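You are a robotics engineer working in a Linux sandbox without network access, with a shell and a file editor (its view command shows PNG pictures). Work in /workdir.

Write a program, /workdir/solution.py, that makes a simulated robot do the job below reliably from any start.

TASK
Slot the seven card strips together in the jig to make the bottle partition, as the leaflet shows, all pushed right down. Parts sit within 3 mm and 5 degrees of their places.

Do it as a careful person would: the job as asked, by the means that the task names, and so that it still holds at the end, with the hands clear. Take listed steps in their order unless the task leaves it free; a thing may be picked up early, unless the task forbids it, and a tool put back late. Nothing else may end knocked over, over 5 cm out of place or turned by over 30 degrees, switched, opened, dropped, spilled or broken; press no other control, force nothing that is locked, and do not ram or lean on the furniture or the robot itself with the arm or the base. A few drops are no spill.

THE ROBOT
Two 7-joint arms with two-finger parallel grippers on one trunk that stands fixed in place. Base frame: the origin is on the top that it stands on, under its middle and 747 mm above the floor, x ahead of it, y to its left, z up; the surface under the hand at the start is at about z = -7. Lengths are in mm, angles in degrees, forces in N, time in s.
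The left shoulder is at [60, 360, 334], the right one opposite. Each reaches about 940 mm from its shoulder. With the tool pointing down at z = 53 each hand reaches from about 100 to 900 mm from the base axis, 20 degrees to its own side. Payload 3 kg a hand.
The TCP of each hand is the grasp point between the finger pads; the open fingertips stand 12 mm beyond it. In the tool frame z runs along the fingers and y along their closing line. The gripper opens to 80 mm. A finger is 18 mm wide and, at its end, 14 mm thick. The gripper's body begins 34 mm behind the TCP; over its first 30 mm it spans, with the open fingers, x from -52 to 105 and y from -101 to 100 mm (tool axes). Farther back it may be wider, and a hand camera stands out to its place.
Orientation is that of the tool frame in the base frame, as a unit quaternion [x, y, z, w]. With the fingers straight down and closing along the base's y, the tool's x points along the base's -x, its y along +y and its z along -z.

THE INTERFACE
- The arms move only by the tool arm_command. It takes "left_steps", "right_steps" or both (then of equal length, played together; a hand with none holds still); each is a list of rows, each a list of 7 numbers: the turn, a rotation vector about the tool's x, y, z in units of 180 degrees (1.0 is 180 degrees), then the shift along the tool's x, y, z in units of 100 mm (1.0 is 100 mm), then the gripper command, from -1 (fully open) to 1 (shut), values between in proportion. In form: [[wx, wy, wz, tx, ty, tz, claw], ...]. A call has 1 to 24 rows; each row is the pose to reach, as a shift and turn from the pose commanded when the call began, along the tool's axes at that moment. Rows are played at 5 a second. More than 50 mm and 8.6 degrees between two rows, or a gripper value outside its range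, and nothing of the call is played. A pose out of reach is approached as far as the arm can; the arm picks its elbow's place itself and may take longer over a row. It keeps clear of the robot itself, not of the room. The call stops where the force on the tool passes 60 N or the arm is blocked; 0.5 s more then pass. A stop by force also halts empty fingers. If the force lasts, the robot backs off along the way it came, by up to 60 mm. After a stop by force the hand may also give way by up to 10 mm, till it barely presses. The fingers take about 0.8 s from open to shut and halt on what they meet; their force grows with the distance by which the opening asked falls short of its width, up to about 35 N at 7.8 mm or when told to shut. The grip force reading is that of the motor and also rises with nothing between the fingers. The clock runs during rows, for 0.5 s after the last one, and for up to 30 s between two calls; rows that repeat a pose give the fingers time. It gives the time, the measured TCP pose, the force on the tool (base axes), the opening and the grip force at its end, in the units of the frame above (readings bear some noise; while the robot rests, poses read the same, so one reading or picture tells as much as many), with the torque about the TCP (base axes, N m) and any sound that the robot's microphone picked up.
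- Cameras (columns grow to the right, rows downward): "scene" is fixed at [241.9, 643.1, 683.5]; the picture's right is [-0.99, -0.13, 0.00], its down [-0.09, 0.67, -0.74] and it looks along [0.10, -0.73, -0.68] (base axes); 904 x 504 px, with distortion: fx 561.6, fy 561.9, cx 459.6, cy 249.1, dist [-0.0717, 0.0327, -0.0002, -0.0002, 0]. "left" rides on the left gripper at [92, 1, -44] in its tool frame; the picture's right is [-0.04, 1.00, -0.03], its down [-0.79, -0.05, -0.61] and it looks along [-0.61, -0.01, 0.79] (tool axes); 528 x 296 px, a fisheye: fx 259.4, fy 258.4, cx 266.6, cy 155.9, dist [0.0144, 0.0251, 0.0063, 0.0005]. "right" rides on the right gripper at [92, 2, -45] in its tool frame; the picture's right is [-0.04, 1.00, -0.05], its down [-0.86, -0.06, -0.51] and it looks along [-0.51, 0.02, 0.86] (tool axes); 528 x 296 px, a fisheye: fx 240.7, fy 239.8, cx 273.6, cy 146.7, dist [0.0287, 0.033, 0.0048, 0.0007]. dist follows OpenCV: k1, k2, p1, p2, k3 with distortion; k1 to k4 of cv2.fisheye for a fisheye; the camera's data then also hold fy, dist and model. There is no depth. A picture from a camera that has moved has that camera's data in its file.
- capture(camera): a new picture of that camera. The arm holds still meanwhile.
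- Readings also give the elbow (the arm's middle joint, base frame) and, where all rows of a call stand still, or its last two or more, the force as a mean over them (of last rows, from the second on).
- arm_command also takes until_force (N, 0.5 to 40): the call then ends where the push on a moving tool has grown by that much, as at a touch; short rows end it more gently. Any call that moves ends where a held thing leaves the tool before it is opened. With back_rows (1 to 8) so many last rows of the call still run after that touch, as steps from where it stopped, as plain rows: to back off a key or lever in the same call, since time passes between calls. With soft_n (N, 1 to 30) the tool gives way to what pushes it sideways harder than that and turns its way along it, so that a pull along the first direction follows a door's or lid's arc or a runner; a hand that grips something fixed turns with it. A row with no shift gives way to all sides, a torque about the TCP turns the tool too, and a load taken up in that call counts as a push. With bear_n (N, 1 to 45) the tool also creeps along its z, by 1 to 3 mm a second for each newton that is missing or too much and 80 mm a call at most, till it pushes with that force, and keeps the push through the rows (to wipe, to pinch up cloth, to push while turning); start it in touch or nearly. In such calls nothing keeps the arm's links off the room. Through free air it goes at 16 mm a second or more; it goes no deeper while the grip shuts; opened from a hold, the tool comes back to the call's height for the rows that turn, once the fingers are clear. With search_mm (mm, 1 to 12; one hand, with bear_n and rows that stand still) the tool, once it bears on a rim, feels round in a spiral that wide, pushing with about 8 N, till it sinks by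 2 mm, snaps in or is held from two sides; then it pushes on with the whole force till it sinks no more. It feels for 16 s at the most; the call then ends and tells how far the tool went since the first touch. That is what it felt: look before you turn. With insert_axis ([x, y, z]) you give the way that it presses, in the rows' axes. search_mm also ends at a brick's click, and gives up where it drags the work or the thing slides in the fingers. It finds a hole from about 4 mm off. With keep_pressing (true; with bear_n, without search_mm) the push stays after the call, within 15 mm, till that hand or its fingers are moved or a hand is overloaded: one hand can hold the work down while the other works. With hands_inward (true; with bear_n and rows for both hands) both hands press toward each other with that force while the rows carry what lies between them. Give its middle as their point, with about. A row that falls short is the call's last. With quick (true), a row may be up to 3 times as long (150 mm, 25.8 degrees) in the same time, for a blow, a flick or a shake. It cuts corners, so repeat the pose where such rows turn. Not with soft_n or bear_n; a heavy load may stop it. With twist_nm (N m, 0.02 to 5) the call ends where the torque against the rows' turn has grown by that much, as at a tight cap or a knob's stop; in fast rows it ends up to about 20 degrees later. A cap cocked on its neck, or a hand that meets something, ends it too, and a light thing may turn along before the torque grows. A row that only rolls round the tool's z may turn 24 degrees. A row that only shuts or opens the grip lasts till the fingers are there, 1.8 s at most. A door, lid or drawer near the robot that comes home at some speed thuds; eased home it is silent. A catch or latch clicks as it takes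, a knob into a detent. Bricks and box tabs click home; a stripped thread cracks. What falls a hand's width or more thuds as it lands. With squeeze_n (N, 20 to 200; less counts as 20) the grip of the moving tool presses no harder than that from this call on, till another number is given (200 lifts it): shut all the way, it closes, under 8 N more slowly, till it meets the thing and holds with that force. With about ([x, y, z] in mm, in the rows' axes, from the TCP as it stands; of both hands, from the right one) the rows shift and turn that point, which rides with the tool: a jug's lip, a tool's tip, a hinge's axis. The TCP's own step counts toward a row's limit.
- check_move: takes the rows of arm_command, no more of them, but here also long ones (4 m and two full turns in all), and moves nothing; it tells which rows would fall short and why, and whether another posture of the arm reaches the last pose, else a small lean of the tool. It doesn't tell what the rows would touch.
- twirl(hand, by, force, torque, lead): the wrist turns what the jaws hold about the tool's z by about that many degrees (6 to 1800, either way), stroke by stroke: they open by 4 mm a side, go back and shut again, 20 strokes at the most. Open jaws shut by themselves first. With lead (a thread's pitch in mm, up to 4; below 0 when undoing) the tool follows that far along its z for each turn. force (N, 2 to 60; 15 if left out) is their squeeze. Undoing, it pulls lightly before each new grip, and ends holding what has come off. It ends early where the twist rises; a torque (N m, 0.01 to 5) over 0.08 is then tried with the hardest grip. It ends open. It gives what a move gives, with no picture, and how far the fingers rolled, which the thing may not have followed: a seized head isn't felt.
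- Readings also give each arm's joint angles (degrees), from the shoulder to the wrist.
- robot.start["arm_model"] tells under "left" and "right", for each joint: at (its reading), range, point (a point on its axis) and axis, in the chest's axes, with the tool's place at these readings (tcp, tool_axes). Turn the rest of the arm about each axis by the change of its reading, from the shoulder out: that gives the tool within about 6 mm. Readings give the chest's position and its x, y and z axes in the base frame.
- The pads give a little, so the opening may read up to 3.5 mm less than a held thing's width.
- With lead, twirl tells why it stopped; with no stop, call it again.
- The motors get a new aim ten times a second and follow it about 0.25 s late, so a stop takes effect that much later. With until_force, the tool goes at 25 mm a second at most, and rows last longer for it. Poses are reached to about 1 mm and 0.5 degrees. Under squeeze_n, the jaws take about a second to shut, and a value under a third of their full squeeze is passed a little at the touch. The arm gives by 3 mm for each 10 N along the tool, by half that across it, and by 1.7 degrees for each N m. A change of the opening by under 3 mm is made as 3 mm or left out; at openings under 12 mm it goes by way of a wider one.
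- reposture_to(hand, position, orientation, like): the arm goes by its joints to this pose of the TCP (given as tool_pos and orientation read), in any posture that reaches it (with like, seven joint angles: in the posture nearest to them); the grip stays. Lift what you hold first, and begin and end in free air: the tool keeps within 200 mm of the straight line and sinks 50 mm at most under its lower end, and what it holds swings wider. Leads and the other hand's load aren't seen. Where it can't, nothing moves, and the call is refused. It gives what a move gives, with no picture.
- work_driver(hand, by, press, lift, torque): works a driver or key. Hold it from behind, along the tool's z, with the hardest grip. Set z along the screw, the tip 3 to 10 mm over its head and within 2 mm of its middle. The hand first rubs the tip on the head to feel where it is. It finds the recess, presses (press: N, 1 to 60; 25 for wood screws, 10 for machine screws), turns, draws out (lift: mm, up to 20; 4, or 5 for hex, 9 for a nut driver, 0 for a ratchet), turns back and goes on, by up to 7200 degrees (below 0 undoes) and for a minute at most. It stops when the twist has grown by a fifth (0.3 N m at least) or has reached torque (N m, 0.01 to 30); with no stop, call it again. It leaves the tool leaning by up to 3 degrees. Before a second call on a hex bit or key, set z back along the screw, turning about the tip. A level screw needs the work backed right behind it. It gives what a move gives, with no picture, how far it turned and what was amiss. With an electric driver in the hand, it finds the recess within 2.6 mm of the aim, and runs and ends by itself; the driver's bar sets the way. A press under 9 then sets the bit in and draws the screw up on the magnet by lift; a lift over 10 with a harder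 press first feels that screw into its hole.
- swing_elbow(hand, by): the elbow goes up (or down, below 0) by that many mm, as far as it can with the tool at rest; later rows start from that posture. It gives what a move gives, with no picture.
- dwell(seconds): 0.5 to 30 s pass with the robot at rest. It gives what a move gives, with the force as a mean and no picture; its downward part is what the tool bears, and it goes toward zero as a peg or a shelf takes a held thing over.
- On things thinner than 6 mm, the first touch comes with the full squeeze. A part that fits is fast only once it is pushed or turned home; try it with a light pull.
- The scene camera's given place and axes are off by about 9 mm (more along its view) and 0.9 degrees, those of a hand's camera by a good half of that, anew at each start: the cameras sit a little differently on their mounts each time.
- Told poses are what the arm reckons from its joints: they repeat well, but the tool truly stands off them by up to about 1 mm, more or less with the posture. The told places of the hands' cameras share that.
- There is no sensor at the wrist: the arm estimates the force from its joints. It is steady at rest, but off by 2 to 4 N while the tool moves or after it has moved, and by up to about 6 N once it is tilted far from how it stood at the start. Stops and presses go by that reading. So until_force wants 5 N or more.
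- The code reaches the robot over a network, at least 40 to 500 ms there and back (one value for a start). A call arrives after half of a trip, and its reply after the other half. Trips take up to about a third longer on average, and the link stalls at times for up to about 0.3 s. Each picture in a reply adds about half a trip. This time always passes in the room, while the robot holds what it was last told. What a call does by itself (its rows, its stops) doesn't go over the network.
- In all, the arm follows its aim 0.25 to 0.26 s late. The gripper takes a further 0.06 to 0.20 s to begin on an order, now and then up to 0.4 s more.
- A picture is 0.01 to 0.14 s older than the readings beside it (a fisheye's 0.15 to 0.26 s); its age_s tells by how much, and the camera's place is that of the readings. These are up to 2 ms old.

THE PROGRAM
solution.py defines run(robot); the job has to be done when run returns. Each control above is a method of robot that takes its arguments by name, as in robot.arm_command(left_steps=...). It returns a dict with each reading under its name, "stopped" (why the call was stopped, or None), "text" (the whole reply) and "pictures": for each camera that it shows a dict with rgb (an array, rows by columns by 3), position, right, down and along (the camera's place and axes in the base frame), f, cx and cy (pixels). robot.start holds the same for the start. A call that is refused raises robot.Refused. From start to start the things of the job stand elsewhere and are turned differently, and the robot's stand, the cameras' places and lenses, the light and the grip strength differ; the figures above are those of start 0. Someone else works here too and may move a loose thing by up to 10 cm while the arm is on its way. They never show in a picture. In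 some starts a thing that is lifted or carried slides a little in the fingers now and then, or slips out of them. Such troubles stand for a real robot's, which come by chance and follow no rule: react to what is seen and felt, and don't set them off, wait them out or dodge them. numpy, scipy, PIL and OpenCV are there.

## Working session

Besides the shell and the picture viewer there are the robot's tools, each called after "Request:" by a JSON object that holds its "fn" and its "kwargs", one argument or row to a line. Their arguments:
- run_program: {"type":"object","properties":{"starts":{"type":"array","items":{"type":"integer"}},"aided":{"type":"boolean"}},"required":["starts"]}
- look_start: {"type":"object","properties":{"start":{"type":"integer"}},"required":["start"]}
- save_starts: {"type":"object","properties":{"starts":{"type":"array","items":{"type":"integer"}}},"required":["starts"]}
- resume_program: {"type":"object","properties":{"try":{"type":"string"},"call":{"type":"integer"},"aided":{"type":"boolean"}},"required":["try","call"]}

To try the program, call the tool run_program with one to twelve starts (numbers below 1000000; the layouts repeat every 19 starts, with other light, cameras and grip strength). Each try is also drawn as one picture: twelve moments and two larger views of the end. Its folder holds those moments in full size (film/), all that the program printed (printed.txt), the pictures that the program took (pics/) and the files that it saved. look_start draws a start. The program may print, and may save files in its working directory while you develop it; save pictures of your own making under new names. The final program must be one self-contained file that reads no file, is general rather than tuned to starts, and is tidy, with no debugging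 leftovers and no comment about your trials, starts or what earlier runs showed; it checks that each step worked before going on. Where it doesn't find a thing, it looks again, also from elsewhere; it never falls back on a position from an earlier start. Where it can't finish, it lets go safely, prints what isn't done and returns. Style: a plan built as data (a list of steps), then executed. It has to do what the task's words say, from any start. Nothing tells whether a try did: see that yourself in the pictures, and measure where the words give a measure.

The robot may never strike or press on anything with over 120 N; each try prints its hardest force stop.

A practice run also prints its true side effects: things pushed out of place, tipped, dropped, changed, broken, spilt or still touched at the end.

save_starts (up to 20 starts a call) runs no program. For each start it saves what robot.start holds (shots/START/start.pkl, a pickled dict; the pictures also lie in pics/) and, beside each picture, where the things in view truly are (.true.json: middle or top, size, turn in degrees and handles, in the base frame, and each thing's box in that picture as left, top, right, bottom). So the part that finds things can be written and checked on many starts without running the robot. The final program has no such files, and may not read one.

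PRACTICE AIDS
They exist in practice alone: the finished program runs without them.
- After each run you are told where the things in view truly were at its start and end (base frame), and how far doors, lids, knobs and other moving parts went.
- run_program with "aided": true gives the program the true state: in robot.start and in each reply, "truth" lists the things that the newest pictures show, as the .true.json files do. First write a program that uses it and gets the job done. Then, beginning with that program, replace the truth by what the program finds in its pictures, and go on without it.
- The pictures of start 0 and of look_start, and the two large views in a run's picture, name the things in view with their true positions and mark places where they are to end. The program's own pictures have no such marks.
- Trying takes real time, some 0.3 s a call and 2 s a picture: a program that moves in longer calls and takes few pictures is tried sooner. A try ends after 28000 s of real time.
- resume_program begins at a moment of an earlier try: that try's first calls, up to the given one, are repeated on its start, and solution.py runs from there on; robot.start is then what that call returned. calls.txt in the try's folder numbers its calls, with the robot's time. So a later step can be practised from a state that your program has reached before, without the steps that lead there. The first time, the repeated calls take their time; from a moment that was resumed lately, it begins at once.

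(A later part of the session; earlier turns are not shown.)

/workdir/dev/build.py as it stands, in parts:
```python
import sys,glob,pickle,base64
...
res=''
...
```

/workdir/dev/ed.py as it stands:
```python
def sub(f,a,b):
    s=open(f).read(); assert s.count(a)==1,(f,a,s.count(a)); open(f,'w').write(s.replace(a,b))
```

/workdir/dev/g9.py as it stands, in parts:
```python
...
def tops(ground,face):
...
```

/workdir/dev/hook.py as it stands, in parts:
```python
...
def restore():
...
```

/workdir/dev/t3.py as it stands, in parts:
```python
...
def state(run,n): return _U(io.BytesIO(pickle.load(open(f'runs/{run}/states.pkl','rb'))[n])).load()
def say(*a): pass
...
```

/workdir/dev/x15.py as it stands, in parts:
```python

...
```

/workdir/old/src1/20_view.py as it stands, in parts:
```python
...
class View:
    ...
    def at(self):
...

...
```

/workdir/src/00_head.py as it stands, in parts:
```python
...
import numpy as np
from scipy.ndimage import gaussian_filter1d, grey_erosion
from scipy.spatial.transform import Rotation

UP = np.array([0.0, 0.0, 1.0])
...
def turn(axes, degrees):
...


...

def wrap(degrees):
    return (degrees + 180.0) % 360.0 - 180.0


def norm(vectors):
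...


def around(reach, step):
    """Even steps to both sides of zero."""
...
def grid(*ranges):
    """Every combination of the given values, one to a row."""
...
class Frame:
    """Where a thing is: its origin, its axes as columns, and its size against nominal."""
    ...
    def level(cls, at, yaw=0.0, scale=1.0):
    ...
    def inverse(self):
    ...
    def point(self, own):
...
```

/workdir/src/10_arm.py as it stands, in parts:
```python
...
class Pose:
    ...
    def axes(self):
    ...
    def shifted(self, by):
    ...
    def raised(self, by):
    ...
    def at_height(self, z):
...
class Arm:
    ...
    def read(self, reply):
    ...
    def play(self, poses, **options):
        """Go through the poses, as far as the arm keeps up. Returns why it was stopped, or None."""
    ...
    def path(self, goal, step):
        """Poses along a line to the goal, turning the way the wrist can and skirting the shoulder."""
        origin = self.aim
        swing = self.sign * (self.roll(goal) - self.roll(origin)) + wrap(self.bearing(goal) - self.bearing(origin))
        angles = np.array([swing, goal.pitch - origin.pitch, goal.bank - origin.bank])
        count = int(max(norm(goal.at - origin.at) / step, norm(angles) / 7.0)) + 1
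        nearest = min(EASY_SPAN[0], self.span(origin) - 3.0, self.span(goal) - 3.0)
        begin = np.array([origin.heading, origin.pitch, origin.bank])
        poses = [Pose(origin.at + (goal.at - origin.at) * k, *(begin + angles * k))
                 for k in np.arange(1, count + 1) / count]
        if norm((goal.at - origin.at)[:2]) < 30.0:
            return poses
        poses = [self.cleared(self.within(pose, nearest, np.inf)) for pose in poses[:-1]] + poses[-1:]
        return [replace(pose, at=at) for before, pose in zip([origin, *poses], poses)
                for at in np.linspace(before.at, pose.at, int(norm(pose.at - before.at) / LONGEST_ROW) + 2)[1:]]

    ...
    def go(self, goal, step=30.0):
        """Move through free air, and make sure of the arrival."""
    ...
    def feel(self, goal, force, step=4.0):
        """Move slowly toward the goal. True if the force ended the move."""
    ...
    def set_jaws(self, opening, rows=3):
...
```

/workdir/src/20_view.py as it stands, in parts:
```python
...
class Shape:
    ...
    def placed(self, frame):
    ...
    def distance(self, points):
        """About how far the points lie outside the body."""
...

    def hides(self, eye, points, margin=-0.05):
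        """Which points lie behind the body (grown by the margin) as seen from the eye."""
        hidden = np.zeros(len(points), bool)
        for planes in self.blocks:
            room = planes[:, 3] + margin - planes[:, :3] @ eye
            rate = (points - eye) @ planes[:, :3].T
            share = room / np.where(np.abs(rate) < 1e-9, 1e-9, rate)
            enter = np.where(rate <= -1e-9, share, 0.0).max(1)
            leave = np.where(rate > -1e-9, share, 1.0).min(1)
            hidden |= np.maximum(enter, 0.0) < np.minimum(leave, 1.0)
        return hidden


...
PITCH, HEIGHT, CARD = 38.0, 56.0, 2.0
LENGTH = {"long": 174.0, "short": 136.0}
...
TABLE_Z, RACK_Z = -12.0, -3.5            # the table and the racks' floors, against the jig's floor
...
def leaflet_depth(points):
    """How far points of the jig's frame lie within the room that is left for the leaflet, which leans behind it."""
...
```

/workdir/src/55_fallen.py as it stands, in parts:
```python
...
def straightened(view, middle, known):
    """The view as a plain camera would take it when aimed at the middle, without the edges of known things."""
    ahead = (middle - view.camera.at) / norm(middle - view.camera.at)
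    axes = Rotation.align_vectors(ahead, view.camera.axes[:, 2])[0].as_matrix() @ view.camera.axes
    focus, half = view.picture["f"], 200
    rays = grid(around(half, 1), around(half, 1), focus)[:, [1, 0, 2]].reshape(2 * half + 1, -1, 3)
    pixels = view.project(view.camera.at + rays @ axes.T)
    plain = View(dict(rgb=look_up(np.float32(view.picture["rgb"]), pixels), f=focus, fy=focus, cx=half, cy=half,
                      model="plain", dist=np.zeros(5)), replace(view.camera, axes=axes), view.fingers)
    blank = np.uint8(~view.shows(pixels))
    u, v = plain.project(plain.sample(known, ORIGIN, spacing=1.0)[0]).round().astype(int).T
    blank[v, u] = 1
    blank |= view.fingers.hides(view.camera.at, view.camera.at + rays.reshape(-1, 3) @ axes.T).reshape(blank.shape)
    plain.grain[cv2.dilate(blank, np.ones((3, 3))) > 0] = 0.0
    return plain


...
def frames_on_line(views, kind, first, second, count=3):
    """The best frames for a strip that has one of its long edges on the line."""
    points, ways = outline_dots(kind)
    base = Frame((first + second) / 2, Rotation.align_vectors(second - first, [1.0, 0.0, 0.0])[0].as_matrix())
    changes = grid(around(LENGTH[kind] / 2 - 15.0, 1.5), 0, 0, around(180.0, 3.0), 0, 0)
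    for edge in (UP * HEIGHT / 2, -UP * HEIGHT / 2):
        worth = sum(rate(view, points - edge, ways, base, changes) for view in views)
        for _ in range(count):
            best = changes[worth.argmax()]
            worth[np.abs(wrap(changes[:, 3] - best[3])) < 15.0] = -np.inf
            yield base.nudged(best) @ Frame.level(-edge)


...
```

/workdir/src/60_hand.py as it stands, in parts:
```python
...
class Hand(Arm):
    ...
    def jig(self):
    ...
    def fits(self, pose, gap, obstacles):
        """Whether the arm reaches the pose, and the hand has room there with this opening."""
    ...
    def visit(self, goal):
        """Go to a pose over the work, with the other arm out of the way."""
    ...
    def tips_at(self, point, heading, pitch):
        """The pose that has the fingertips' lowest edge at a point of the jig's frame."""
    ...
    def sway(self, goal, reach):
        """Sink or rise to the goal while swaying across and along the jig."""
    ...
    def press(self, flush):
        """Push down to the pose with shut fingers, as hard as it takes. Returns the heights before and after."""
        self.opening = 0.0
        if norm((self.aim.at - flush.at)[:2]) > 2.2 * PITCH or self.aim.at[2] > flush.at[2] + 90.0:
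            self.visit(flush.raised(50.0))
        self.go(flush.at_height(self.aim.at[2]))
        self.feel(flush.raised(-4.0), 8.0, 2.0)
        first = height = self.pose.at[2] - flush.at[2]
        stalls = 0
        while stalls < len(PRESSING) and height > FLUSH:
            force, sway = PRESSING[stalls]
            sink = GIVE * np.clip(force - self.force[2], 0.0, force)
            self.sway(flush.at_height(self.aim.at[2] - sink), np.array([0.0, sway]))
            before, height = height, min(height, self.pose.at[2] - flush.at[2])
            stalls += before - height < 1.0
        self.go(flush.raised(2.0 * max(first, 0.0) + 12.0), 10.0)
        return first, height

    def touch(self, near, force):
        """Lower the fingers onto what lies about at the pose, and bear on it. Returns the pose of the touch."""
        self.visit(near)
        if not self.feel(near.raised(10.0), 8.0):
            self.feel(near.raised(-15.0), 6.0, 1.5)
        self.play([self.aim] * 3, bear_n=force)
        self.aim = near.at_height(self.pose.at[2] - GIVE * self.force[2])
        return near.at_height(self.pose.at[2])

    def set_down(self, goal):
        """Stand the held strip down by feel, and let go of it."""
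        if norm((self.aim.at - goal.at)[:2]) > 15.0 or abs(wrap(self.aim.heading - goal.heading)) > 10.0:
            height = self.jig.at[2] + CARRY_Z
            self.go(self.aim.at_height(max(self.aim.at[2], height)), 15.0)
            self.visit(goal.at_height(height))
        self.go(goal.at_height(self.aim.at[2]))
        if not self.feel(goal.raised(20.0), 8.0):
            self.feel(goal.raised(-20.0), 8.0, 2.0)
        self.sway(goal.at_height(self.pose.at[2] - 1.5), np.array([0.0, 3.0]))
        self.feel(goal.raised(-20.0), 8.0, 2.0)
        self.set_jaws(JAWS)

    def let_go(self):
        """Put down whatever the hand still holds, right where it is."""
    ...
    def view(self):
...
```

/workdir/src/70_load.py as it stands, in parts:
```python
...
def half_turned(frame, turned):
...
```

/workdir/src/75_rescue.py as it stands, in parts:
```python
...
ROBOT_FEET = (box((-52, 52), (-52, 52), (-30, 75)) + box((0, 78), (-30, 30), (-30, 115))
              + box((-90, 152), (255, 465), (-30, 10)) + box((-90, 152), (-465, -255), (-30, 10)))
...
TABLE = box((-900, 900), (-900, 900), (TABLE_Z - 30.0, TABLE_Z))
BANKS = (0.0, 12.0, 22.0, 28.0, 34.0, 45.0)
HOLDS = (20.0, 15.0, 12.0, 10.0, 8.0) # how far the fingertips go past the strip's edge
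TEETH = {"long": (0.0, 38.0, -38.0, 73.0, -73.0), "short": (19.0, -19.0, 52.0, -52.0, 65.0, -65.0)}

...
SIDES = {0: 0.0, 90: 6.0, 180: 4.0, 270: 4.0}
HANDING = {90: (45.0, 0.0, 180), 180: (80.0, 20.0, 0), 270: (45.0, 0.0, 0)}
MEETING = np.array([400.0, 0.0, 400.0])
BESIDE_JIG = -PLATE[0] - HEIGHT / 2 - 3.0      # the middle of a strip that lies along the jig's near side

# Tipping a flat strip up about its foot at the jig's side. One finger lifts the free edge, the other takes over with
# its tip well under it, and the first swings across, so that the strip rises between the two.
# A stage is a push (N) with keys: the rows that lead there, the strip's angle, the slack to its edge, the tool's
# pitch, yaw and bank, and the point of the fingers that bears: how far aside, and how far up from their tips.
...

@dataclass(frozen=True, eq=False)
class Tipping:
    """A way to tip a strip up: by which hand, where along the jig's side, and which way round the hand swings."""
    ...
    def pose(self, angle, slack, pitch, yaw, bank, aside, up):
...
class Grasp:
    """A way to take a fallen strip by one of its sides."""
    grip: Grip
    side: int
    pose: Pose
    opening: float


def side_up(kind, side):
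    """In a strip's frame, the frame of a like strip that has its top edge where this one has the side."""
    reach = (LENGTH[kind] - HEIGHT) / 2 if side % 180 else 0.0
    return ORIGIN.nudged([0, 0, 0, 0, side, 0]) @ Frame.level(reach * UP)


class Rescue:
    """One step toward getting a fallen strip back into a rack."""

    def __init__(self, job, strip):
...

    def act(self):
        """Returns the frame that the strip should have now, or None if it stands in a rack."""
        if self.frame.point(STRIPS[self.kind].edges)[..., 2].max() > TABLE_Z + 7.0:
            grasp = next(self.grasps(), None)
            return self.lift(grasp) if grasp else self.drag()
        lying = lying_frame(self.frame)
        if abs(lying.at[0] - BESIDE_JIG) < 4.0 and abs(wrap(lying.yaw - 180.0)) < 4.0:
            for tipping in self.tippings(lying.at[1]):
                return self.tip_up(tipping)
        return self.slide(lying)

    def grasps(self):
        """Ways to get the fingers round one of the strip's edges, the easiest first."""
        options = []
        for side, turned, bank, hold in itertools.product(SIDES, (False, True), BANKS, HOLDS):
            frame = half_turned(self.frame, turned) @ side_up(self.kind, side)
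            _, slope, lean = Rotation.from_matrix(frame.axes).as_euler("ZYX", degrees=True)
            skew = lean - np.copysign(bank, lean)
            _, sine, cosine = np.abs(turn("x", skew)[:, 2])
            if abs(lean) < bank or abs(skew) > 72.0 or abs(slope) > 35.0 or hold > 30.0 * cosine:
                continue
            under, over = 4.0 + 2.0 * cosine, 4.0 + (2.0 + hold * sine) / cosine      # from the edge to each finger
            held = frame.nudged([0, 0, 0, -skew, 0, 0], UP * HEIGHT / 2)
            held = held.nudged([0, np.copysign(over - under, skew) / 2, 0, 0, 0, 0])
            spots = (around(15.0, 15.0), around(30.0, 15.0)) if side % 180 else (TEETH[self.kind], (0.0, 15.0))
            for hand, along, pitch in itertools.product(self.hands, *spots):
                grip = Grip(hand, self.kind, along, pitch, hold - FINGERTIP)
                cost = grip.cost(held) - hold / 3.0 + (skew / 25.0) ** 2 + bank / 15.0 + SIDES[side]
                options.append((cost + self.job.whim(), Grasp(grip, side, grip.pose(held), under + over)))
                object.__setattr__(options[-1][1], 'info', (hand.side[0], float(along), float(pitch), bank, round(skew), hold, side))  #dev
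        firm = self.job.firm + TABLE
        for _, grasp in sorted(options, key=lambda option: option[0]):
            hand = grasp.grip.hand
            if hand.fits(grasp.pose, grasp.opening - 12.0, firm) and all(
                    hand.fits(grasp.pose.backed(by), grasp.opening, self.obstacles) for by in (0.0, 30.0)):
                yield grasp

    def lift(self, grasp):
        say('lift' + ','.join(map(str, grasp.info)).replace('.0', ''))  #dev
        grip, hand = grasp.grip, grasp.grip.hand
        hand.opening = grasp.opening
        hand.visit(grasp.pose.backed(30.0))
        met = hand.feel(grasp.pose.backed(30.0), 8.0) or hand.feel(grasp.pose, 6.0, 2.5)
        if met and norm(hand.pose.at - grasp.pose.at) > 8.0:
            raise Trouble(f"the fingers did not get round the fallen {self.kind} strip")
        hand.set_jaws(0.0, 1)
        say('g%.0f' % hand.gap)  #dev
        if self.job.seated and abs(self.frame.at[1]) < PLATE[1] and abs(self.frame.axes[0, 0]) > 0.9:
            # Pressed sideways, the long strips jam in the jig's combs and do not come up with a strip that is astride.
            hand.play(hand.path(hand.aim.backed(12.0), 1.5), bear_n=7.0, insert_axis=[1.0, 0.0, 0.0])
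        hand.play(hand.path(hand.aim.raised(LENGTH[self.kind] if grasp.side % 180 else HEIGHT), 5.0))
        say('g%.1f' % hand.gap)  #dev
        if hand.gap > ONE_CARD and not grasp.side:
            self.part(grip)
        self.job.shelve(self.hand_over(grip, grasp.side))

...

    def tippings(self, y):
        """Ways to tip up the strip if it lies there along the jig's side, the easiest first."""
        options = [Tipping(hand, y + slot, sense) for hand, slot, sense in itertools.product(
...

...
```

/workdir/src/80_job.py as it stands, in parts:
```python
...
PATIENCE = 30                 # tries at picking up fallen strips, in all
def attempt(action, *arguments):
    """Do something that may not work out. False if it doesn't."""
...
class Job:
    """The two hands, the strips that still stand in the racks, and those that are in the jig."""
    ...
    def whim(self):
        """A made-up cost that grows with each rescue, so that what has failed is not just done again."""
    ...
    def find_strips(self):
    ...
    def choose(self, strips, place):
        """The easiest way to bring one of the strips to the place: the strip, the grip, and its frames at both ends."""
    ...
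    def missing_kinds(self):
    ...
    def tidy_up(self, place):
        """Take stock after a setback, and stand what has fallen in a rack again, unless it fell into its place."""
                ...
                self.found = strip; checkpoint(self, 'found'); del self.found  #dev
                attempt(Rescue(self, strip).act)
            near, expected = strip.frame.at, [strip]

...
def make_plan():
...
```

```bash
cd /workdir && cp -r src old/src_v4 && python3 - <<'EOF'
exec(open('dev/ed.py').read())
f='src/75_rescue.py'; s=open(f).read()
a=s.index('BESIDE_JIG ='); b=s.index('@dataclass(frozen=True, eq=False)\nclass Grasp')
s=s[:a]+'\n\n'+s[b:]
a=s.index('    def tippings(self, y):')
s=s[:a]+'''    def course(self, way):
        """The frames that the strip passes if it is pushed that way, till it is blocked or lies flat on the table."""
        face = grid(np.linspace(-0.5, 0.5, 31) * LENGTH[self.kind], 0, around(HEIGHT / 2, 4.0))
        frame, ground = self.frame, self.job.known + ROBOT_FEET.placed(self.hands[0].jig.inverse)
        while frame.at[2] > TABLE_Z + CARD and norm(frame.at - self.frame.at) < 120.0:
            yield frame
            points = frame.point(face) + SHOVE_STEP * way
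            rises = ground.tops(points) + CARD / 2 - frame.at[2]
            offsets = face @ frame.axes.T
            if (rises - offsets[:, 2]).max() > 7.0 or leaflet_depth(points).max() > 30.0:
                return
            # It sinks till its middle is as low as it can be: the unknowns are its two slopes and its rise.
            *slopes, rise = linprog(UP, -(offsets * [1, 1, 0] + UP), -rises, bounds=(None, None)).x
            normal = (UP - [*slopes, 0.0]) * np.sign(frame.axes[2, 1])
            frame = Frame(frame.at + SHOVE_STEP * way + rise * UP, swing(frame.axes[:, 1], normal) @ frame.axes)

    def pushes(self, side):
        """The strip's course if that side is pushed, and ways to push there, each as far as the hand has room."""
        edge = side_up(self.kind, side) @ Frame.level(UP * HEIGHT / 2)
        x, y, _ = -(self.frame @ edge).axes[:, 2]
        heading = np.degrees(np.arctan2(y, x))
        way = turn("z", heading)[:, 0]
        frames, shoves = list(self.course(way)), []
        track = np.array([(frame @ edge).at for frame in [self.frame, *frames]]) - 6.0 * UP
        track[0] -= SHOVE_STEP * way
        track[:, 2] = np.minimum.accumulate(track[:, 2])
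        for hand, (turned, gap, half_width), rise in itertools.product(self.hands, PUSHERS, (0.0, 8.0)):
            poses = [hand.tips_at(at - half_width * way, heading + turned, 0.0) for at in track]
            poses = itertools.takewhile(lambda pose: hand.fits(pose.raised(rise), gap, self.obstacles + TABLE), poses)
            shoves.append(Shove(rise / 4.0 + 3.0 * (gap == 0.0) + self.job.whim(), hand, gap, list(poses)))
        return frames, shoves

    def shoves(self):
        """Ways to push the strip to where it can be grasped."""
        for frames, shoves in map(self.pushes, SIDES):
            for number in range(2, max(len(shove.poses) for shove in shoves) - 1, 2):
                grasp = next(self.grasps(frames[number]), None)
                yield from (replace(shove, cost=shove.cost + grasp.cost + number / 8.0, poses=shove.poses[:number + 2])
                            for shove in shoves if grasp and len(shove.poses) > number + 1)

    def push(self, shove):
        """Lower the fingers behind the strip's edge, onto the ground if that is near, and push the strip along."""
        hand, first = shove.hand, shove.poses[0]
        say('push%s%d,%d,g%d' % (hand.side[0], *((shove.poses[-1].at - shove.poses[1].at) @ hand.jig.axes)[:2], shove.opening))  #dev
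        hand.opening = shove.opening
        hand.visit(first)
        met = hand.feel(first.raised(20.0), 8.0) or hand.feel(first, 6.0, 1.5)
        rise = met * (hand.pose.at[2] - first.at[2] - 0.5)
        hand.play([first.raised(rise)] * 2)
        hand.feel(shove.poses[-1].raised(rise), 8.0, 2.5)
        hand.go(hand.aim.shifted(first.at - shove.poses[2].at).raised(5.0), 5.0)
'''
open(f,'w').write(s)
sub(f,'''MEETING = np.array([400.0, 0.0, 400.0])
''','''MEETING = np.array([400.0, 0.0, 400.0])

# Ways to push with the fingers: the tool's heading against the push, the opening, and how far they stand out ahead.
PUSHERS = ((0.0, 20.0, 9.0), (180.0, 20.0, 9.0), (90.0, 0.0, 14.0), (-90.0, 0.0, 14.0))
SHOVE_STEP = 5.0
''')
sub(f,'''    """A way to take a fallen strip by one of its sides."""
    grip: Grip
    side: int
    pose: Pose
    opening: float
''','''    """A way to take a fallen strip by one of its sides."""
    cost: float
    grip: Grip
    side: int
    pose: Pose
    opening: float


@dataclass(frozen=True, eq=False)
class Shove:
    """A way to push a fallen strip along."""
    cost: float
    hand: Hand
    opening: float
    poses: list
''')
s=open(f).read(); a=s.index('    def act(self):'); b=s.index('    def grasps(self):')
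s=s[:a]+'''    def choose(self):
        """The next thing to do: to lift the strip, or else to push it to a better spot. None if there is no way."""
        grasp = next(self.grasps(self.frame), None)
        if grasp:
            return self.lift, grasp
        shove = min(self.shoves(), key=lambda shove: shove.cost, default=None)
        return shove and (self.push, shove)

'''+s[b:]
open(f,'w').write(s)
sub(f,'''    def grasps(self):
        """Ways to get the fingers round one of the strip's edges, the easiest first."""''','''    def grasps(self, lying):
        """Ways to get the fingers round an edge of the strip if it has this frame, the easiest first."""''')
sub(f,'half_turned(self.frame, turned) @ side_up','half_turned(lying, turned) @ side_up')
sub(f,'options.append((cost + self.job.whim(), Grasp(grip, side, grip.pose(held), under + over)))','options.append(Grasp(cost + self.job.whim(), grip, side, grip.pose(held), under + over))')
sub(f,'options[-1][1]','options[-1]')
sub(f,'for _, grasp in sorted(options, key=lambda option: option[0]):','for grasp in sorted(options, key=lambda grasp: grasp.cost):')
sub(f,'''HOLDS = (20.0, 15.0, 12.0, 10.0, 8.0) # how far''','''HOLDS = (20.0, 15.0, 12.0, 10.0, 8.0)      # how far''')
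sub(f,'''TEETH = {"long": (0.0, 38.0, -38.0, 73.0, -73.0), "short": (19.0, -19.0, 52.0, -52.0, 65.0, -65.0)}''','''TEETH = {"long": (0, 38, -38, 73, -73, 85, -85), "short": (19, -19, 52, -52, 63, -63, 70, -70)}''')
sub('src/00_head.py','from scipy.ndimage import gaussian_filter1d, grey_erosion\n','from scipy.ndimage import gaussian_filter1d\nfrom scipy.optimize import linprog\n')
sub('src/00_head.py','''def wrap(degrees):''','''def swing(way, to):
    """The shortest turn from one direction to another."""
    return Rotation.align_vectors(to, way)[0].as_matrix()


def wrap(degrees):''')
sub('src/55_fallen.py','Rotation.align_vectors(ahead, view.camera.axes[:, 2])[0].as_matrix()','swing(view.camera.axes[:, 2], ahead)')
sub('src/55_fallen.py','Rotation.align_vectors(second - first, [1.0, 0.0, 0.0])[0].as_matrix()','swing([1.0, 0.0, 0.0], second - first)')
sub('src/10_arm.py','''        swing = self.sign *''','''        sweep = self.sign *''')
sub('src/10_arm.py','np.array([swing, goal.pitch','np.array([sweep, goal.pitch')
sub('src/20_view.py','''    def hides(self, eye''','''    def tops(self, points):
        """The height of the body, or else of the table, over or under each point."""
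        levels = np.arange(TABLE_Z, HEIGHT + 1.0, 0.5)
        columns = (points * [1.0, 1.0, 0.0])[:, None] + levels[:, None] * UP
        return np.where(self.distance(columns.reshape(-1, 3)).reshape(len(points), -1) <= 0.0, levels, TABLE_Z).max(1)

    def hides(self, eye''')
s=open('src/60_hand.py').read(); a=s.index('    def touch(self'); b=s.index('    def set_down(self')
open('src/60_hand.py','w').write(s[:a]+s[b:])
sub('src/60_hand.py','np.array([0.0, sway]))\n            before','np.array([0.0, sway * (height > 4.0)]))\n            before')
sub('src/60_hand.py','''            self.feel(goal.raised(-20.0), 8.0, 2.0)
        self.sway(goal.at_height(self.pose.at[2] - 1.5), np.array([0.0, 3.0]))
        self.feel(goal.raised(-20.0), 8.0, 2.0)''','''            self.feel(goal.raised(-20.0), 8.0, 1.2)
        self.sway(goal.at_height(self.pose.at[2] - 1.5), np.array([0.0, 3.0]))
        self.feel(goal.raised(-20.0), 8.0, 1.2)''')
sub('src/80_job.py','''                attempt(Rescue(self, strip).act)
''','''                remedy = Rescue(self, strip).choose()
                if not remedy:
                    print(f"For now the fingers cannot get at a fallen {strip.kind} strip.")
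                    return
                attempt(*remedy)
''')
EOF
cat > dev/g5.py <<'EOF'
exec(open('dev/t3.py').read())
for a in sys.argv[1:]:
    run,n=a.split(':'); job=state(run,int(n)); job.rescues=1; t=time.time(); r=Rescue(job,job.found); c=r.choose()
    if c and isinstance(c[1],Grasp): print(a,c[1].info,round(c[1].cost,1))
    elif c: s=c[1]; J=s.hand.jig; print(a,'shove',s.hand.side,s.opening,round(s.cost,1),J.inverse.point(s.poses[0].at),J.inverse.point(s.poses[-1].at),round(s.poses[0].heading-J.yaw),round(time.time()-t))
    else: print(a,None,round(time.time()-t))
EOF
export OMP_NUM_THREADS=1; (python3 dev/g5.py 078_start144:122 078_start146:662 078_start147:949 078_start148:279 > /tmp/a.txt & python3 dev/g5.py 078_start150:159 078_start151:253 078_start151:302 078_start157:111 > /tmp/b.txt; wait); cat /tmp/a.txt /tmp/b.txt
```

```text
078_start144:122 None 27
078_start146:662 ('l', -70.0, 0.0, 0.0, -58, 8.0, 0) 10.5
078_start147:949 None 5
078_start148:279 shove left 20.0 17.6 [-130.44 -200.81   -4.3 ] [-108.07 -199.95   -4.3 ] 182 14
078_start150:159 shove left 20.0 3.3 [-2.24 26.17 22.57] [32.63 34.99 22.04] 17 45
078_start151:253 ('l', -15.0, 0.0, 28.0, 62, 12.0, 90) 12.3
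078_start151:302 None 4
078_start157:111 None 4
```

```bash
cd /workdir && cat > dev/x16.py <<'EOF'

def run(robot):
    job = restore(); job.rescues = PATIENCE - ROUNDS
    Job.whim = lambda self: (self.rescues - PATIENCE + ROUNDS) * self.dice.random()
    place = [s.arguments[0] for s in make_plan() if s.action is Job.slot_in][len(job.seated)]
    if 'found' in vars(job):
        strip = vars(job).pop('found'); attempt(*Rescue(job, strip).choose())
        job.let_go(); job.find_strips(); job.again = strip.frame.at, [strip], 0
    job.tidy_up(place)
    print('MISSING' if job.missing_kinds() else 'OK')
ROUNDS = 4
EOF
python3 dev/build.py dev/x16.py 078_start150:159
```

```text
(no output)
```

Request:
{"fn": "resume_program", "kwargs": {
  "try": "078_start150",
  "call": 159,
  "aided": true
}}

```text
start 150: the program ran to its end; ended at 572 s after 160 calls; force stops 0; side effects: none; picture: runs/079_start150/film.png
truly, at the start (base frame, mm): 
truly, at the end (base frame, mm): 
pushl27,6,g20 <23,-21,9 t109 y-89 w0?> <27,-22,6 t104 y-89 w-2?> <95,37,-7 t105 y-89 w1 TRUE 114,37,-10 t90> <95,37,-6 t105 y-90 w3?> <-100,-12,15 t28 y-89 w0?> <29,15,11 t96 y-86 w-4 TRUE 114,37,-10 t90> <-22,53,16 t54 y-90 w1 TRUE 114,37,-10 t90> <-322,-207,-10 t91 y-9 w9?> <NONE -322,-207,-10 t91 y-9 w9?> <10,-233,39 t89 y-179 w0?> MISSING
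real 278 cpu 106
```

```bash
cd /workdir && head -12 runs/079_start150/trace.txt | cut -c1-200; ls runs/079_start150/film
```

```text
160 t284 arm l [-2.0 23.8 105.5] h17.0 p0.1 b0.1 F[0.5 0.2 1.9] g20.0   
161 t288 arm l [-2.1 24.1 40.6] h16.9 p0.1 b0.1 F[0.5 0.0 0.9] g20.0 until=8.0  
162 t292 arm l [-2.5 24.5 21.5] h16.9 p0.1 b0.1 F[0.7 -0.1 1.6] g20.0 until=6.0  
163 t293 arm l [-2.5 24.5 21.6] h16.9 p0.1 b0.1 F[0.8 -0.0 1.5] g20.0   
164 t296 arm l [30.5 32.0 20.1] h16.9 p0.2 b0.1 F[-1.8 -0.2 -1.1] g20.0 until=8.0  
165 t297 arm l [21.1 29.6 25.4] h16.9 p0.1 b0.1 F[0.2 0.2 -0.7] g20.0   
166 t299 arm l [21.1 30.1 105.3] h16.9 p0.1 b-0.1 F[0.2 -1.3 -1.5] g20.0   
167 t301 arm l [29.7 64.2 155.1] h-0.4 p27.3 b-0.5 F[2.6 -0.4 -0.7] g20.0   
168 t302 arm l [29.7 64.2 154.9] h-0.3 p27.2 b-0.2 F[2.5 -0.4 -0.6] g20.0   
169 capture left #0 rack
170 t304 arm l [29.8 314.0 155.2] h-0.1 p27.2 b-0.2 F[1.8 -0.5 -1.3] g20.0 NEWl[0.0 231.5 21.9] y0 t0 NEWl[0.1 200.1 21.9] y0 t0 NEWl[106.1 34.2 -10.1] y88 t90 NEWs[-0.6 -157.3 21.9] y0 t0 NEWs[-0.6 -
171 t305 arm l [29.9 313.7 155.2] h-0.1 p27.2 b-0.1 F[1.8 -0.5 -1.5] g20.0   
00_0s.png
01_26s.png
02_54s.png
03_80s.png
04_104s.png
05_131s.png
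06_177s.png
07_229s.png
08_319s.png
09_393s.png
10_493s.png
11_572s.png
```

View /workdir/runs/079_start150/film.png

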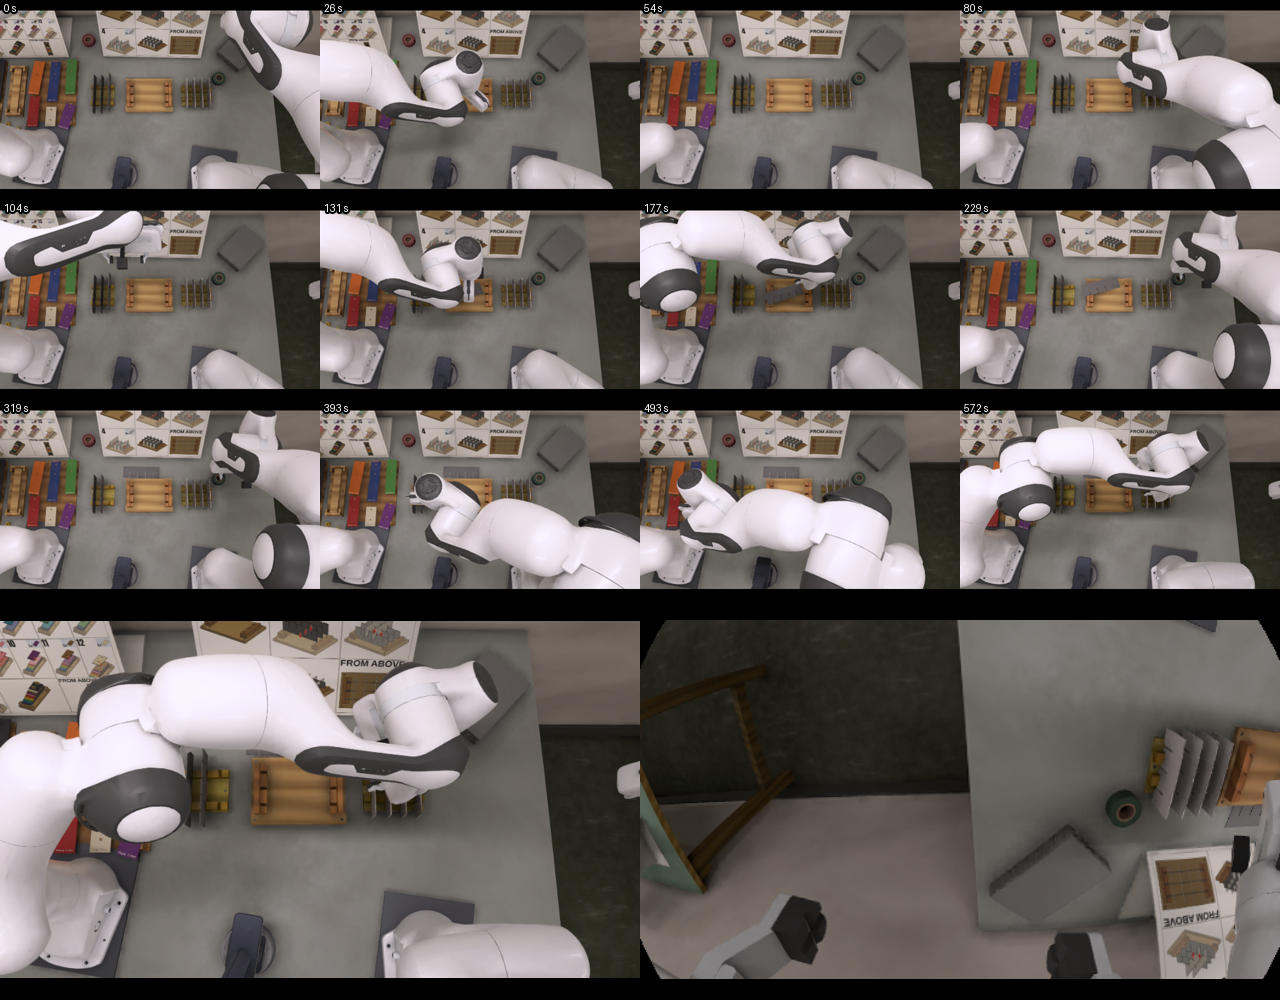

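```bash
cd /workdir && python3 - <<'EOF'
exec(open('dev/ed.py').read())
f='src/75_rescue.py'
sub(f,'''till it is blocked or lies flat on the table."""''','''till it is blocked or would slide off."""''')
sub(f,'''        while frame.at[2] > TABLE_Z + CARD and norm(frame.at - self.frame.at) < 120.0:''','''        while abs(frame.axes[2, 1]) > 0.96 and norm(frame.at - self.frame.at) < 120.0:''')
EOF
export OMP_NUM_THREADS=1; (python3 dev/g5.py  078_start148:279 > /tmp/a.txt & python3 dev/g5.py 078_start150:159  > /tmp/b.txt; wait); cat /tmp/a.txt /tmp/b.txt; python3 dev/build.py dev/x16.py 078_start150:159
```

```text
078_start148:279 shove left 20.0 17.6 [-130.44 -200.81   -4.3 ] [-108.07 -199.95   -4.3 ] 182 14
078_start150:159 shove left 20.0 11.2 [78.12 50.45 25.06] [25.44 34.74 21.82] 17 37
```

Request:
{"fn": "resume_program", "kwargs": {
  "try": "078_start150",
  "call": 159,
  "aided": true
}}

```text
start 150: the program ran to its end; ended at 413 s after 69 calls; force stops 0; side effects: none; picture: runs/080_start150/film.png
truly, at the start (base frame, mm): 
truly, at the end (base frame, mm): 
pushl-44,-13,g20 <-10,23,15 t92 y-73 w33?> liftl,-38,0,22,71,8,0 g18 g1.0 OK
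real 142 cpu 49
```

```bash
cd /workdir && grep -A9 "CHECKPOINT 253" runs/078_start151/trace.txt | cut -c1-170; grep -A8 "CHECKPOINT.*found" runs/080_start150/trace.txt | cut -c1-170;  grep -A7 "CHECKPOINT 123" runs/078_start150/trace.txt | cut -c1-170; grep -A7 "CHECKPOINT 282" runs/078_start147/trace.txt | cut -c1-170; python3 dev/build.py dev/x16.py 078_start148:279
```

```text
   # CHECKPOINT 253 found
254 t508 arm l [-80.1 -166.5 121.2] h-92.0 p-0.1 b28.1 F[-1.2 0.1 0.2] g35.5   
255 t513 arm l [-79.0 -165.8 42.7] h-92.1 p-0.0 b28.0 F[-0.4 1.6 0.2] g35.5 until=8.0  
256 t516 arm l [-64.9 -166.8 16.5] h-92.1 p-0.0 b28.0 F[-1.5 -0.6 0.6] g35.5 until=6.0  
257 t518 arm l [-64.9 -166.4 16.1] h-92.1 p-0.0 b28.0 F[-0.6 0.1 1.7] g0.0 NEWl[83.7 -195.2 2.2] y-12 t92   
258 t523 arm l [-65.0 -166.2 115.6] h-92.1 p-0.0 b28.0 F[-1.4 1.2 0.1] g0.0   
259 t527 arm l [-65.1 -166.1 190.1] h-92.1 p-0.0 b28.1 F[0.4 1.0 0.3] g0.0   
260 t531 arm l [36.7 75.0 158.3] h-0.3 p22.2 b-0.1 F[0.4 -0.6 -1.4] g0.0   
261 t532 arm l [36.6 74.8 158.3] h-0.3 p22.2 b-0.1 F[0.5 -0.7 -1.4] g0.0   
262 capture left #48 rack
   # CHECKPOINT 197 found
198 t355 arm l [-43.9 42.7 109.1] h-73.3 p8.3 b22.2 F[-0.3 0.9 0.4] g37.7   
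199 t358 arm l [-44.2 42.5 54.0] h-73.3 p8.4 b22.1 F[-0.0 0.4 1.5] g37.7 until=8.0  
200 t361 arm l [-34.6 50.0 26.0] h-73.2 p8.3 b22.1 F[-1.1 0.9 1.2] g37.7 until=6.0  
201 t367 arm l [-35.4 48.2 29.4] h-73.4 p8.3 b22.6 F[-1.8 -0.3 7.0] g17.7   
202 t370 arm l [-34.6 49.6 82.4] h-73.2 p8.3 b22.1 F[-1.0 1.5 -0.4] g1.0   
203 t372 arm l [-34.3 50.2 145.1] h-73.2 p8.3 b22.1 F[0.5 1.2 -1.3] g1.0   
204 t374 arm l [-34.8 167.9 145.3] h-0.2 p0.1 b0.1 F[-1.6 -0.5 0.5] g1.0 in[34.7 -0.1 -30.4] t1   
205 t376 arm l [-34.8 167.9 145.2] h-0.2 p0.1 b0.2 F[-1.4 -0.6 0.4] g1.0 in[34.7 -0.1 -30.3] t1   
   # CHECKPOINT 123 found
124 t191 arm l [-32.5 41.1 108.6] h-70.0 p8.4 b21.9 F[-0.0 0.4 0.3] g38.7   
125 t195 arm l [-32.0 40.6 53.5] h-70.0 p8.5 b22.0 F[0.2 0.1 2.1] g38.7 until=8.0  
126 t198 arm l [-22.7 49.0 26.4] h-70.0 p8.1 b21.8 F[-0.4 1.1 1.2] g38.7 until=6.0  
127 t203 arm l [-23.4 47.0 29.4] h-70.1 p8.1 b22.3 F[-1.9 -1.0 6.2] g15.9   
128 t206 arm l [-22.9 49.0 82.2] h-70.2 p8.1 b21.8 F[0.1 0.9 -1.5] g0.0   
129 t208 arm l [-22.7 48.8 108.9] h-70.0 p8.1 b21.8 F[-0.2 -0.3 0.1] g0.0   
130 t210 arm l [30.0 63.5 155.5] h-0.1 p27.3 b-0.2 F[0.7 -1.3 0.4] g0.0   
   # CHECKPOINT 282 found
283 t549 arm l [3.7 -54.7 340.2] h-69.8 p38.6 b0.1 F[1.7 -1.4 0.1] g79.6   
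284 t554 arm l [-55.9 699.9 339.1] h8.3 p0.1 b-0.2 F[1.6 -0.7 -0.7] g79.6   
285 t556 arm r [74.5 -152.9 338.7] h-5.8 p14.8 b-23.1 F[0.5 1.2 0.5] g24.1   
286 t559 arm r [75.0 -153.0 109.9] h-5.9 p14.7 b-22.8 F[-0.2 1.4 0.8] g24.1   
287 t562 arm r [75.8 -152.8 63.5] h-5.9 p14.7 b-22.8 F[0.4 -0.0 0.3] g24.1 until=8.0  
288 t565 arm r [66.6 -163.1 36.6] h-5.9 p14.7 b-22.8 F[0.2 0.8 -0.1] g24.1 until=6.0  
289 t567 arm r [68.2 -155.8 37.0] h-5.2 p14.6 b-20.4 F[-1.7 23.8 0.5] g6.5   
```

Request:
{"fn": "resume_program", "kwargs": {
  "try": "078_start148",
  "call": 279,
  "aided": true
}}

```text
start 148: the program ran to its end; ended at 753 s after 111 calls; force stops 1, the hardest at 60 N; side effects: none; picture: runs/081_start148/film.png
truly, at the start (base frame, mm): long strip middle [329.0, -195.0, 27.0], turned 179.0 degrees; long strip middle [329.0, -262.0, 27.0], turned -1.0 degrees; long strip middle [330.0, -162.0, 27.0], turned -1.0 degrees; short strip middle [333.0, 160.0, 27.0], turned -1.0 degrees; short strip middle [334.0, 227.0, 27.0], turned 179.0 degrees; short strip middle [329.0, -228.0, 27.0], turned -1.0 degrees; short strip middle [334.0, 193.0, 27.0], turned -1.0 degrees; leaflet middle [538.0, -56.0, 124.0], turned -91.0 degrees; spine cloth roll middle [591.0, 300.0, 4.0], turned -117.0 degrees; green swatch middle [418.0, 333.0, 11.0], turned -91.0 degrees; spine cloth roll middle [447.0, -320.0, 4.0], turned -80.0 degrees; blue swatch middle [396.0, 406.0, 11.0], turned -79.0 degrees; cut board pile middle [608.0, -431.0, 10.0], turned -14.0 degrees; purple swatch middle [259.0, 325.0, 11.0], turned -98.0 degrees; orange swatch middle [431.0, 485.0, 11.0], turned -91.0 degrees; leaflet middle [617.0, 570.0, 124.0],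 turned -91.0 degrees
truly, at the end (base frame, mm): long strip middle [331.0, -6.0, 31.0], turned 89.0 degrees; long strip middle [322.0, -195.0, 27.0], turned 180.0 degrees; long strip middle [368.0, -7.0, 31.0], turned -91.0 degrees; short strip middle [333.0, 160.0, 27.0], turned -1.0 degrees; short strip middle [334.0, 227.0, 27.0], turned 179.0 degrees; short strip middle [329.0, -228.0, 27.0], turned 0.0 degrees; short strip middle [334.0, 193.0, 27.0], turned -1.0 degrees; green swatch middle [418.0, 333.0, 11.0], turned -91.0 degrees; blue swatch middle [396.0, 406.0, 11.0], turned -79.0 degrees; purple swatch middle [259.0, 325.0, 11.0], turned -98.0 degrees; cream swatch middle [244.0, 411.0, 11.0], turned -91.0 degrees; orange swatch middle [431.0, 485.0, 11.0], turned -91.0 degrees; red swatch middle [267.0, 487.0, 11.0], turned -91.0 degrees; spine cloth roll middle [591.0, 300.0, 4.0], turned -117.0 degrees; binding nut middle [174.0, 552.0, -3.0], turned 45.0 degrees; leaflet middle [617.0, 570.0, 124.0], turned -91.0 degrees
pushl17,0,g20 <-15,-195,12 t91 y-179 w23> liftl,-15,0,28,62,12,90 Setback: the left arm does not reach [ 226. -183.  124.].
<-14,-195,11 t88 y-179 w25> liftr,73,15,28,61,10,0 g9 g1.0 OK

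END l0,1,28/0 l-7,-188,24/0 l37,0,28/0 s-1,167,24/0 s0,234,24/0 s0,-221,24/0 s0,200,24/0
real 173 cpu 40
```

```bash
cd /workdir && head -7 runs/081_start148/trace.txt | cut -c1-150; grep -B4 -A3 "passed its limit" runs/081_start148/trace.txt | cut -c1-190; grep -A5 "CHECKPOINT.*found" runs/081_start148/trace.txt | head -7 | cut -c1-420
```

```text
280 t524 arm l [-127.6 -197.3 104.7] h-177.9 p0.1 b0.0 F[0.1 0.3 1.7] g19.7 NEWl[-0.4 0.9 27.6] y89 t0 NEWl[-31.1 -189.5 10.6] y4 t91 NEWl[36.6 0.4 27
281 t526 swi l [-128.4 -196.8 104.9] h-177.8 p-0.0 b0.1 F[0.3 1.4 1.6] g19.7 hand=left by=200.0  
282 t530 arm l [-128.0 -197.2 26.9] h-177.8 p0.0 b0.0 F[-1.5 1.2 2.0] g19.7 until=8.0  
283 t532 arm l [-127.7 -197.0 15.4] h-177.8 p0.1 b0.0 F[0.6 1.5 0.9] g19.7 until=8.0  
284 t535 arm l [-128.0 -196.9 1.1] h-177.8 p0.0 b0.0 F[-0.1 2.8 2.2] g19.7 until=6.0 STOP  the force on the tool changed by as muc 
285 t536 arm l [-127.9 -196.9 1.1] h-178.3 p0.0 b0.0 F[0.5 1.7 3.2] g19.7   
286 t538 arm l [-106.4 -196.2 1.2] h-178.3 p0.0 b0.0 F[-2.3 1.1 5.6] g19.7 NEWl[-16.0 -191.3 14.6] y1 t90 NEWs[0.3 -219.1 23.6] y0 t6 until=8.0  
   # CHECKPOINT 320 found
321 t608 arm l [-56.6 -181.4 123.8] h-82.7 p10.5 b18.4 F[0.9 0.7 2.4] g35.9   
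322 t608 arm l [-56.4 -181.4 123.7] h-82.5 p10.5 b18.5 F[1.5 0.6 2.2] g35.9   
323 t609 arm l [-56.4 -181.5 123.7] h-82.5 p10.5 b18.5 F[1.5 0.8 2.2] g35.9   
324 t613 arm l [35.4 75.9 158.7] h-0.2 p25.0 b-0.3 F[1.6 2.4 -2.1] g35.9   
325 t614 arm l [35.4 75.9 158.6] h-0.3 p25.0 b-0.2 F[1.6 2.4 -2.1] g35.9   
--
```

```bash
cd /workdir && python3 - <<'EOF'
exec(open('dev/ed.py').read())
f='src/75_rescue.py'
sub(f,'''        hand.set_jaws(0.0, 1)
''','''        # Jaws that shut in one go may flick the strip away.
        for opening in (*np.arange(grasp.opening - 3.5, 13.0, -3.5), 0.0):
            hand.set_jaws(opening, 1)
''')
EOF
python3 dev/build.py dev/x16.py 078_start151:253
```

```text
(no output)
```

Request:
{"fn": "resume_program", "kwargs": {
  "try": "078_start151",
  "call": 253,
  "aided": true
}}

```text
start 151: the program ran to its end; ended at 749 s after 105 calls; force stops 0; side effects: none; picture: runs/082_start151/film.png
truly, at the start (base frame, mm): long strip middle [210.0, -219.0, 24.0], turned -13.0 degrees; long strip middle [237.0, -129.0, 24.0], turned 167.0 degrees; long strip middle [230.0, -160.0, 24.0], turned -13.0 degrees; short strip middle [317.0, 219.0, 24.0], turned 167.0 degrees; short strip middle [310.0, 188.0, 24.0], turned -13.0 degrees; short strip middle [223.0, -191.0, 24.0], turned -13.0 degrees; short strip middle [324.0, 251.0, 24.0], turned -13.0 degrees; leaflet middle [502.0, -9.0, 118.0], turned -95.0 degrees; spine cloth roll middle [585.0, 287.0, 3.0], turned -123.0 degrees; leaflet middle [674.0, 528.0, 118.0], turned -103.0 degrees; green swatch middle [429.0, 338.0, 9.0], turned -103.0 degrees; cut board pile middle [453.0, -371.0, 47.0], turned 29.0 degrees; blue swatch middle [423.0, 416.0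, 9.0], turned -104.0 degrees; orange swatch middle [468.0, 499.0, 9.0], turned -120.0 degrees; spine cloth roll middle [317.0, -323.0, 3.0], turned -150.0 degrees; red swatch middle [336.0, 520.0, 9.0], turned -105.0 degrees
truly, at the end (base frame, mm): long strip middle [234.0, -128.0, 24.0], turned -13.0 degrees; long strip middle [307.0, 17.0, 28.0], turned 77.0 degrees; long strip middle [272.0, 25.0, 28.0], turned -103.0 degrees; short strip middle [317.0, 219.0, 24.0], turned 167.0 degrees; short strip middle [310.0, 188.0, 24.0], turned -13.0 degrees; short strip middle [224.0, -193.0, 24.0], turned -13.0 degrees; short strip middle [324.0, 251.0, 24.0], turned -13.0 degrees; spine cloth roll middle [317.0, -323.0, 3.0], turned -150.0 degrees; cut board pile middle [453.0, -371.0, 47.0], turned 29.0 degrees; red swatch middle [336.0, 520.0, 9.0], turned -105.0 degrees; leaflet middle [502.0, -9.0, 118.0], turned -95.0 degrees; title cover middle [325.0, 697.0, 10.0], turned -103.0 degrees; binding nut middle [241.0, 566.0, -4.0], turned 103.0 degrees; cream swatch middle [255.0, 468.0, 9.0], turned -127.0 degrees; orange swatch middle [468.0, 499.0, 9.0], turned -120.0 degrees; blue swatch middle [423.0, 416.0, 9.0], turned -104.0 degrees
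liftl,-15,0,28,62,12,90 g0 g0.0 hand Setback: the fingers do not hold the long strip.
<23,-196,11 t90 y178 w23> liftl,-15,0,28,62,12,90 g16 g1.0 hand hand OK

END l-4,-157,23/0 l35,1,27/0 l-1,1,27/0 s-1,200,23/0 s-1,168,23/0 s1,-222,23/6 s-1,233,23/0
real 198 cpu 16
```

```bash
cd /workdir && head -16 runs/082_start151/trace.txt | cut -c1-150
```

```text
254 t501 arm l [-80.1 -166.4 121.2] h-92.0 p-0.1 b28.1 F[-0.1 0.6 0.8] g35.5 NEWl[3.9 -182.7 11.2] y-2 t90 NEWl[34.7 0.8 27.2] y89 t0 NEWl[-1.2 0.8 27
255 t506 arm l [-79.1 -165.6 43.0] h-92.1 p-0.0 b28.1 F[-1.3 0.3 1.5] g35.5 until=8.0  
256 t510 arm l [-65.2 -166.7 16.4] h-92.1 p-0.0 b28.0 F[-1.1 0.6 1.7] g35.5 until=6.0  
257 t511 arm l [-65.3 -166.6 16.4] h-92.1 p-0.0 b28.0 F[-0.8 0.4 1.8] g32.4   
258 t513 arm l [-65.3 -166.6 16.4] h-92.1 p-0.0 b28.0 F[-0.9 0.5 1.9] g28.6   
259 t514 arm l [-65.3 -166.6 16.4] h-92.1 p-0.0 b28.0 F[-0.9 0.4 1.9] g25.4   
260 t516 arm l [-65.2 -166.7 16.9] h-92.1 p0.0 b28.3 F[-0.0 0.2 2.7] g23.3   
261 t518 arm l [-65.7 -167.8 20.3] h-92.2 p-0.2 b29.6 F[-2.6 1.9 9.0] g19.7 NEWl[6.3 -184.2 12.2] y-2 t90   
262 t519 arm l [-65.1 -167.0 16.0] h-92.3 p0.3 b27.9 F[-2.2 0.4 1.6] g14.9 NEWl[16.0 -186.1 17.2] y-4 t89   
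263 t520 arm l [-65.1 -167.0 16.2] h-92.3 p0.2 b28.0 F[-2.0 0.3 1.4] g0.0 NEWl[20.4 -183.0 21.2] y-1 t90   
264 t525 arm l [-64.6 -166.1 115.9] h-92.3 p0.1 b28.1 F[-1.0 0.9 0.8] g0.0 NEWl[21.6 -183.8 11.2] y-1 t90   
265 t529 arm l [-65.2 -166.2 190.7] h-92.3 p0.2 b28.0 F[-0.9 0.6 0.1] g0.0   
266 t533 arm l [36.1 75.3 157.9] h-0.2 p22.0 b-0.2 F[-0.1 -0.3 -1.3] g0.0   
267 t534 arm l [35.9 75.2 157.9] h-0.3 p22.0 b-0.1 F[-0.1 -0.2 -1.3] g0.0   
268 capture left #0 rack
269 t538 arm l [35.9 325.8 157.3] h0.3 p22.3 b-0.0 F[0.4 -0.8 -1.2] g0.0   
```

```bash
cd /workdir && python3 - <<'EOF'
exec(open('dev/ed.py').read())
f='src/75_rescue.py'
sub(f,'''        # Jaws that shut in one go may flick the strip away.
        for opening in (*np.arange(grasp.opening - 3.5, 13.0, -3.5), 0.0):
            hand.set_jaws(opening, 1)
''','''        # The jaws shut bit by bit, and the hand gives way upward as they turn the strip on edge.
        for opening in (*np.arange(grasp.opening - 3.5, 13.0, -3.5), 0.0):
            hand.opening = opening
            hand.play([hand.aim.raised(max(hand.pose.at[2] - hand.aim.at[2] - 2.0, 0.0))])
''')
EOF
python3 dev/build.py dev/x15.py
```

```text
(no output)
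```

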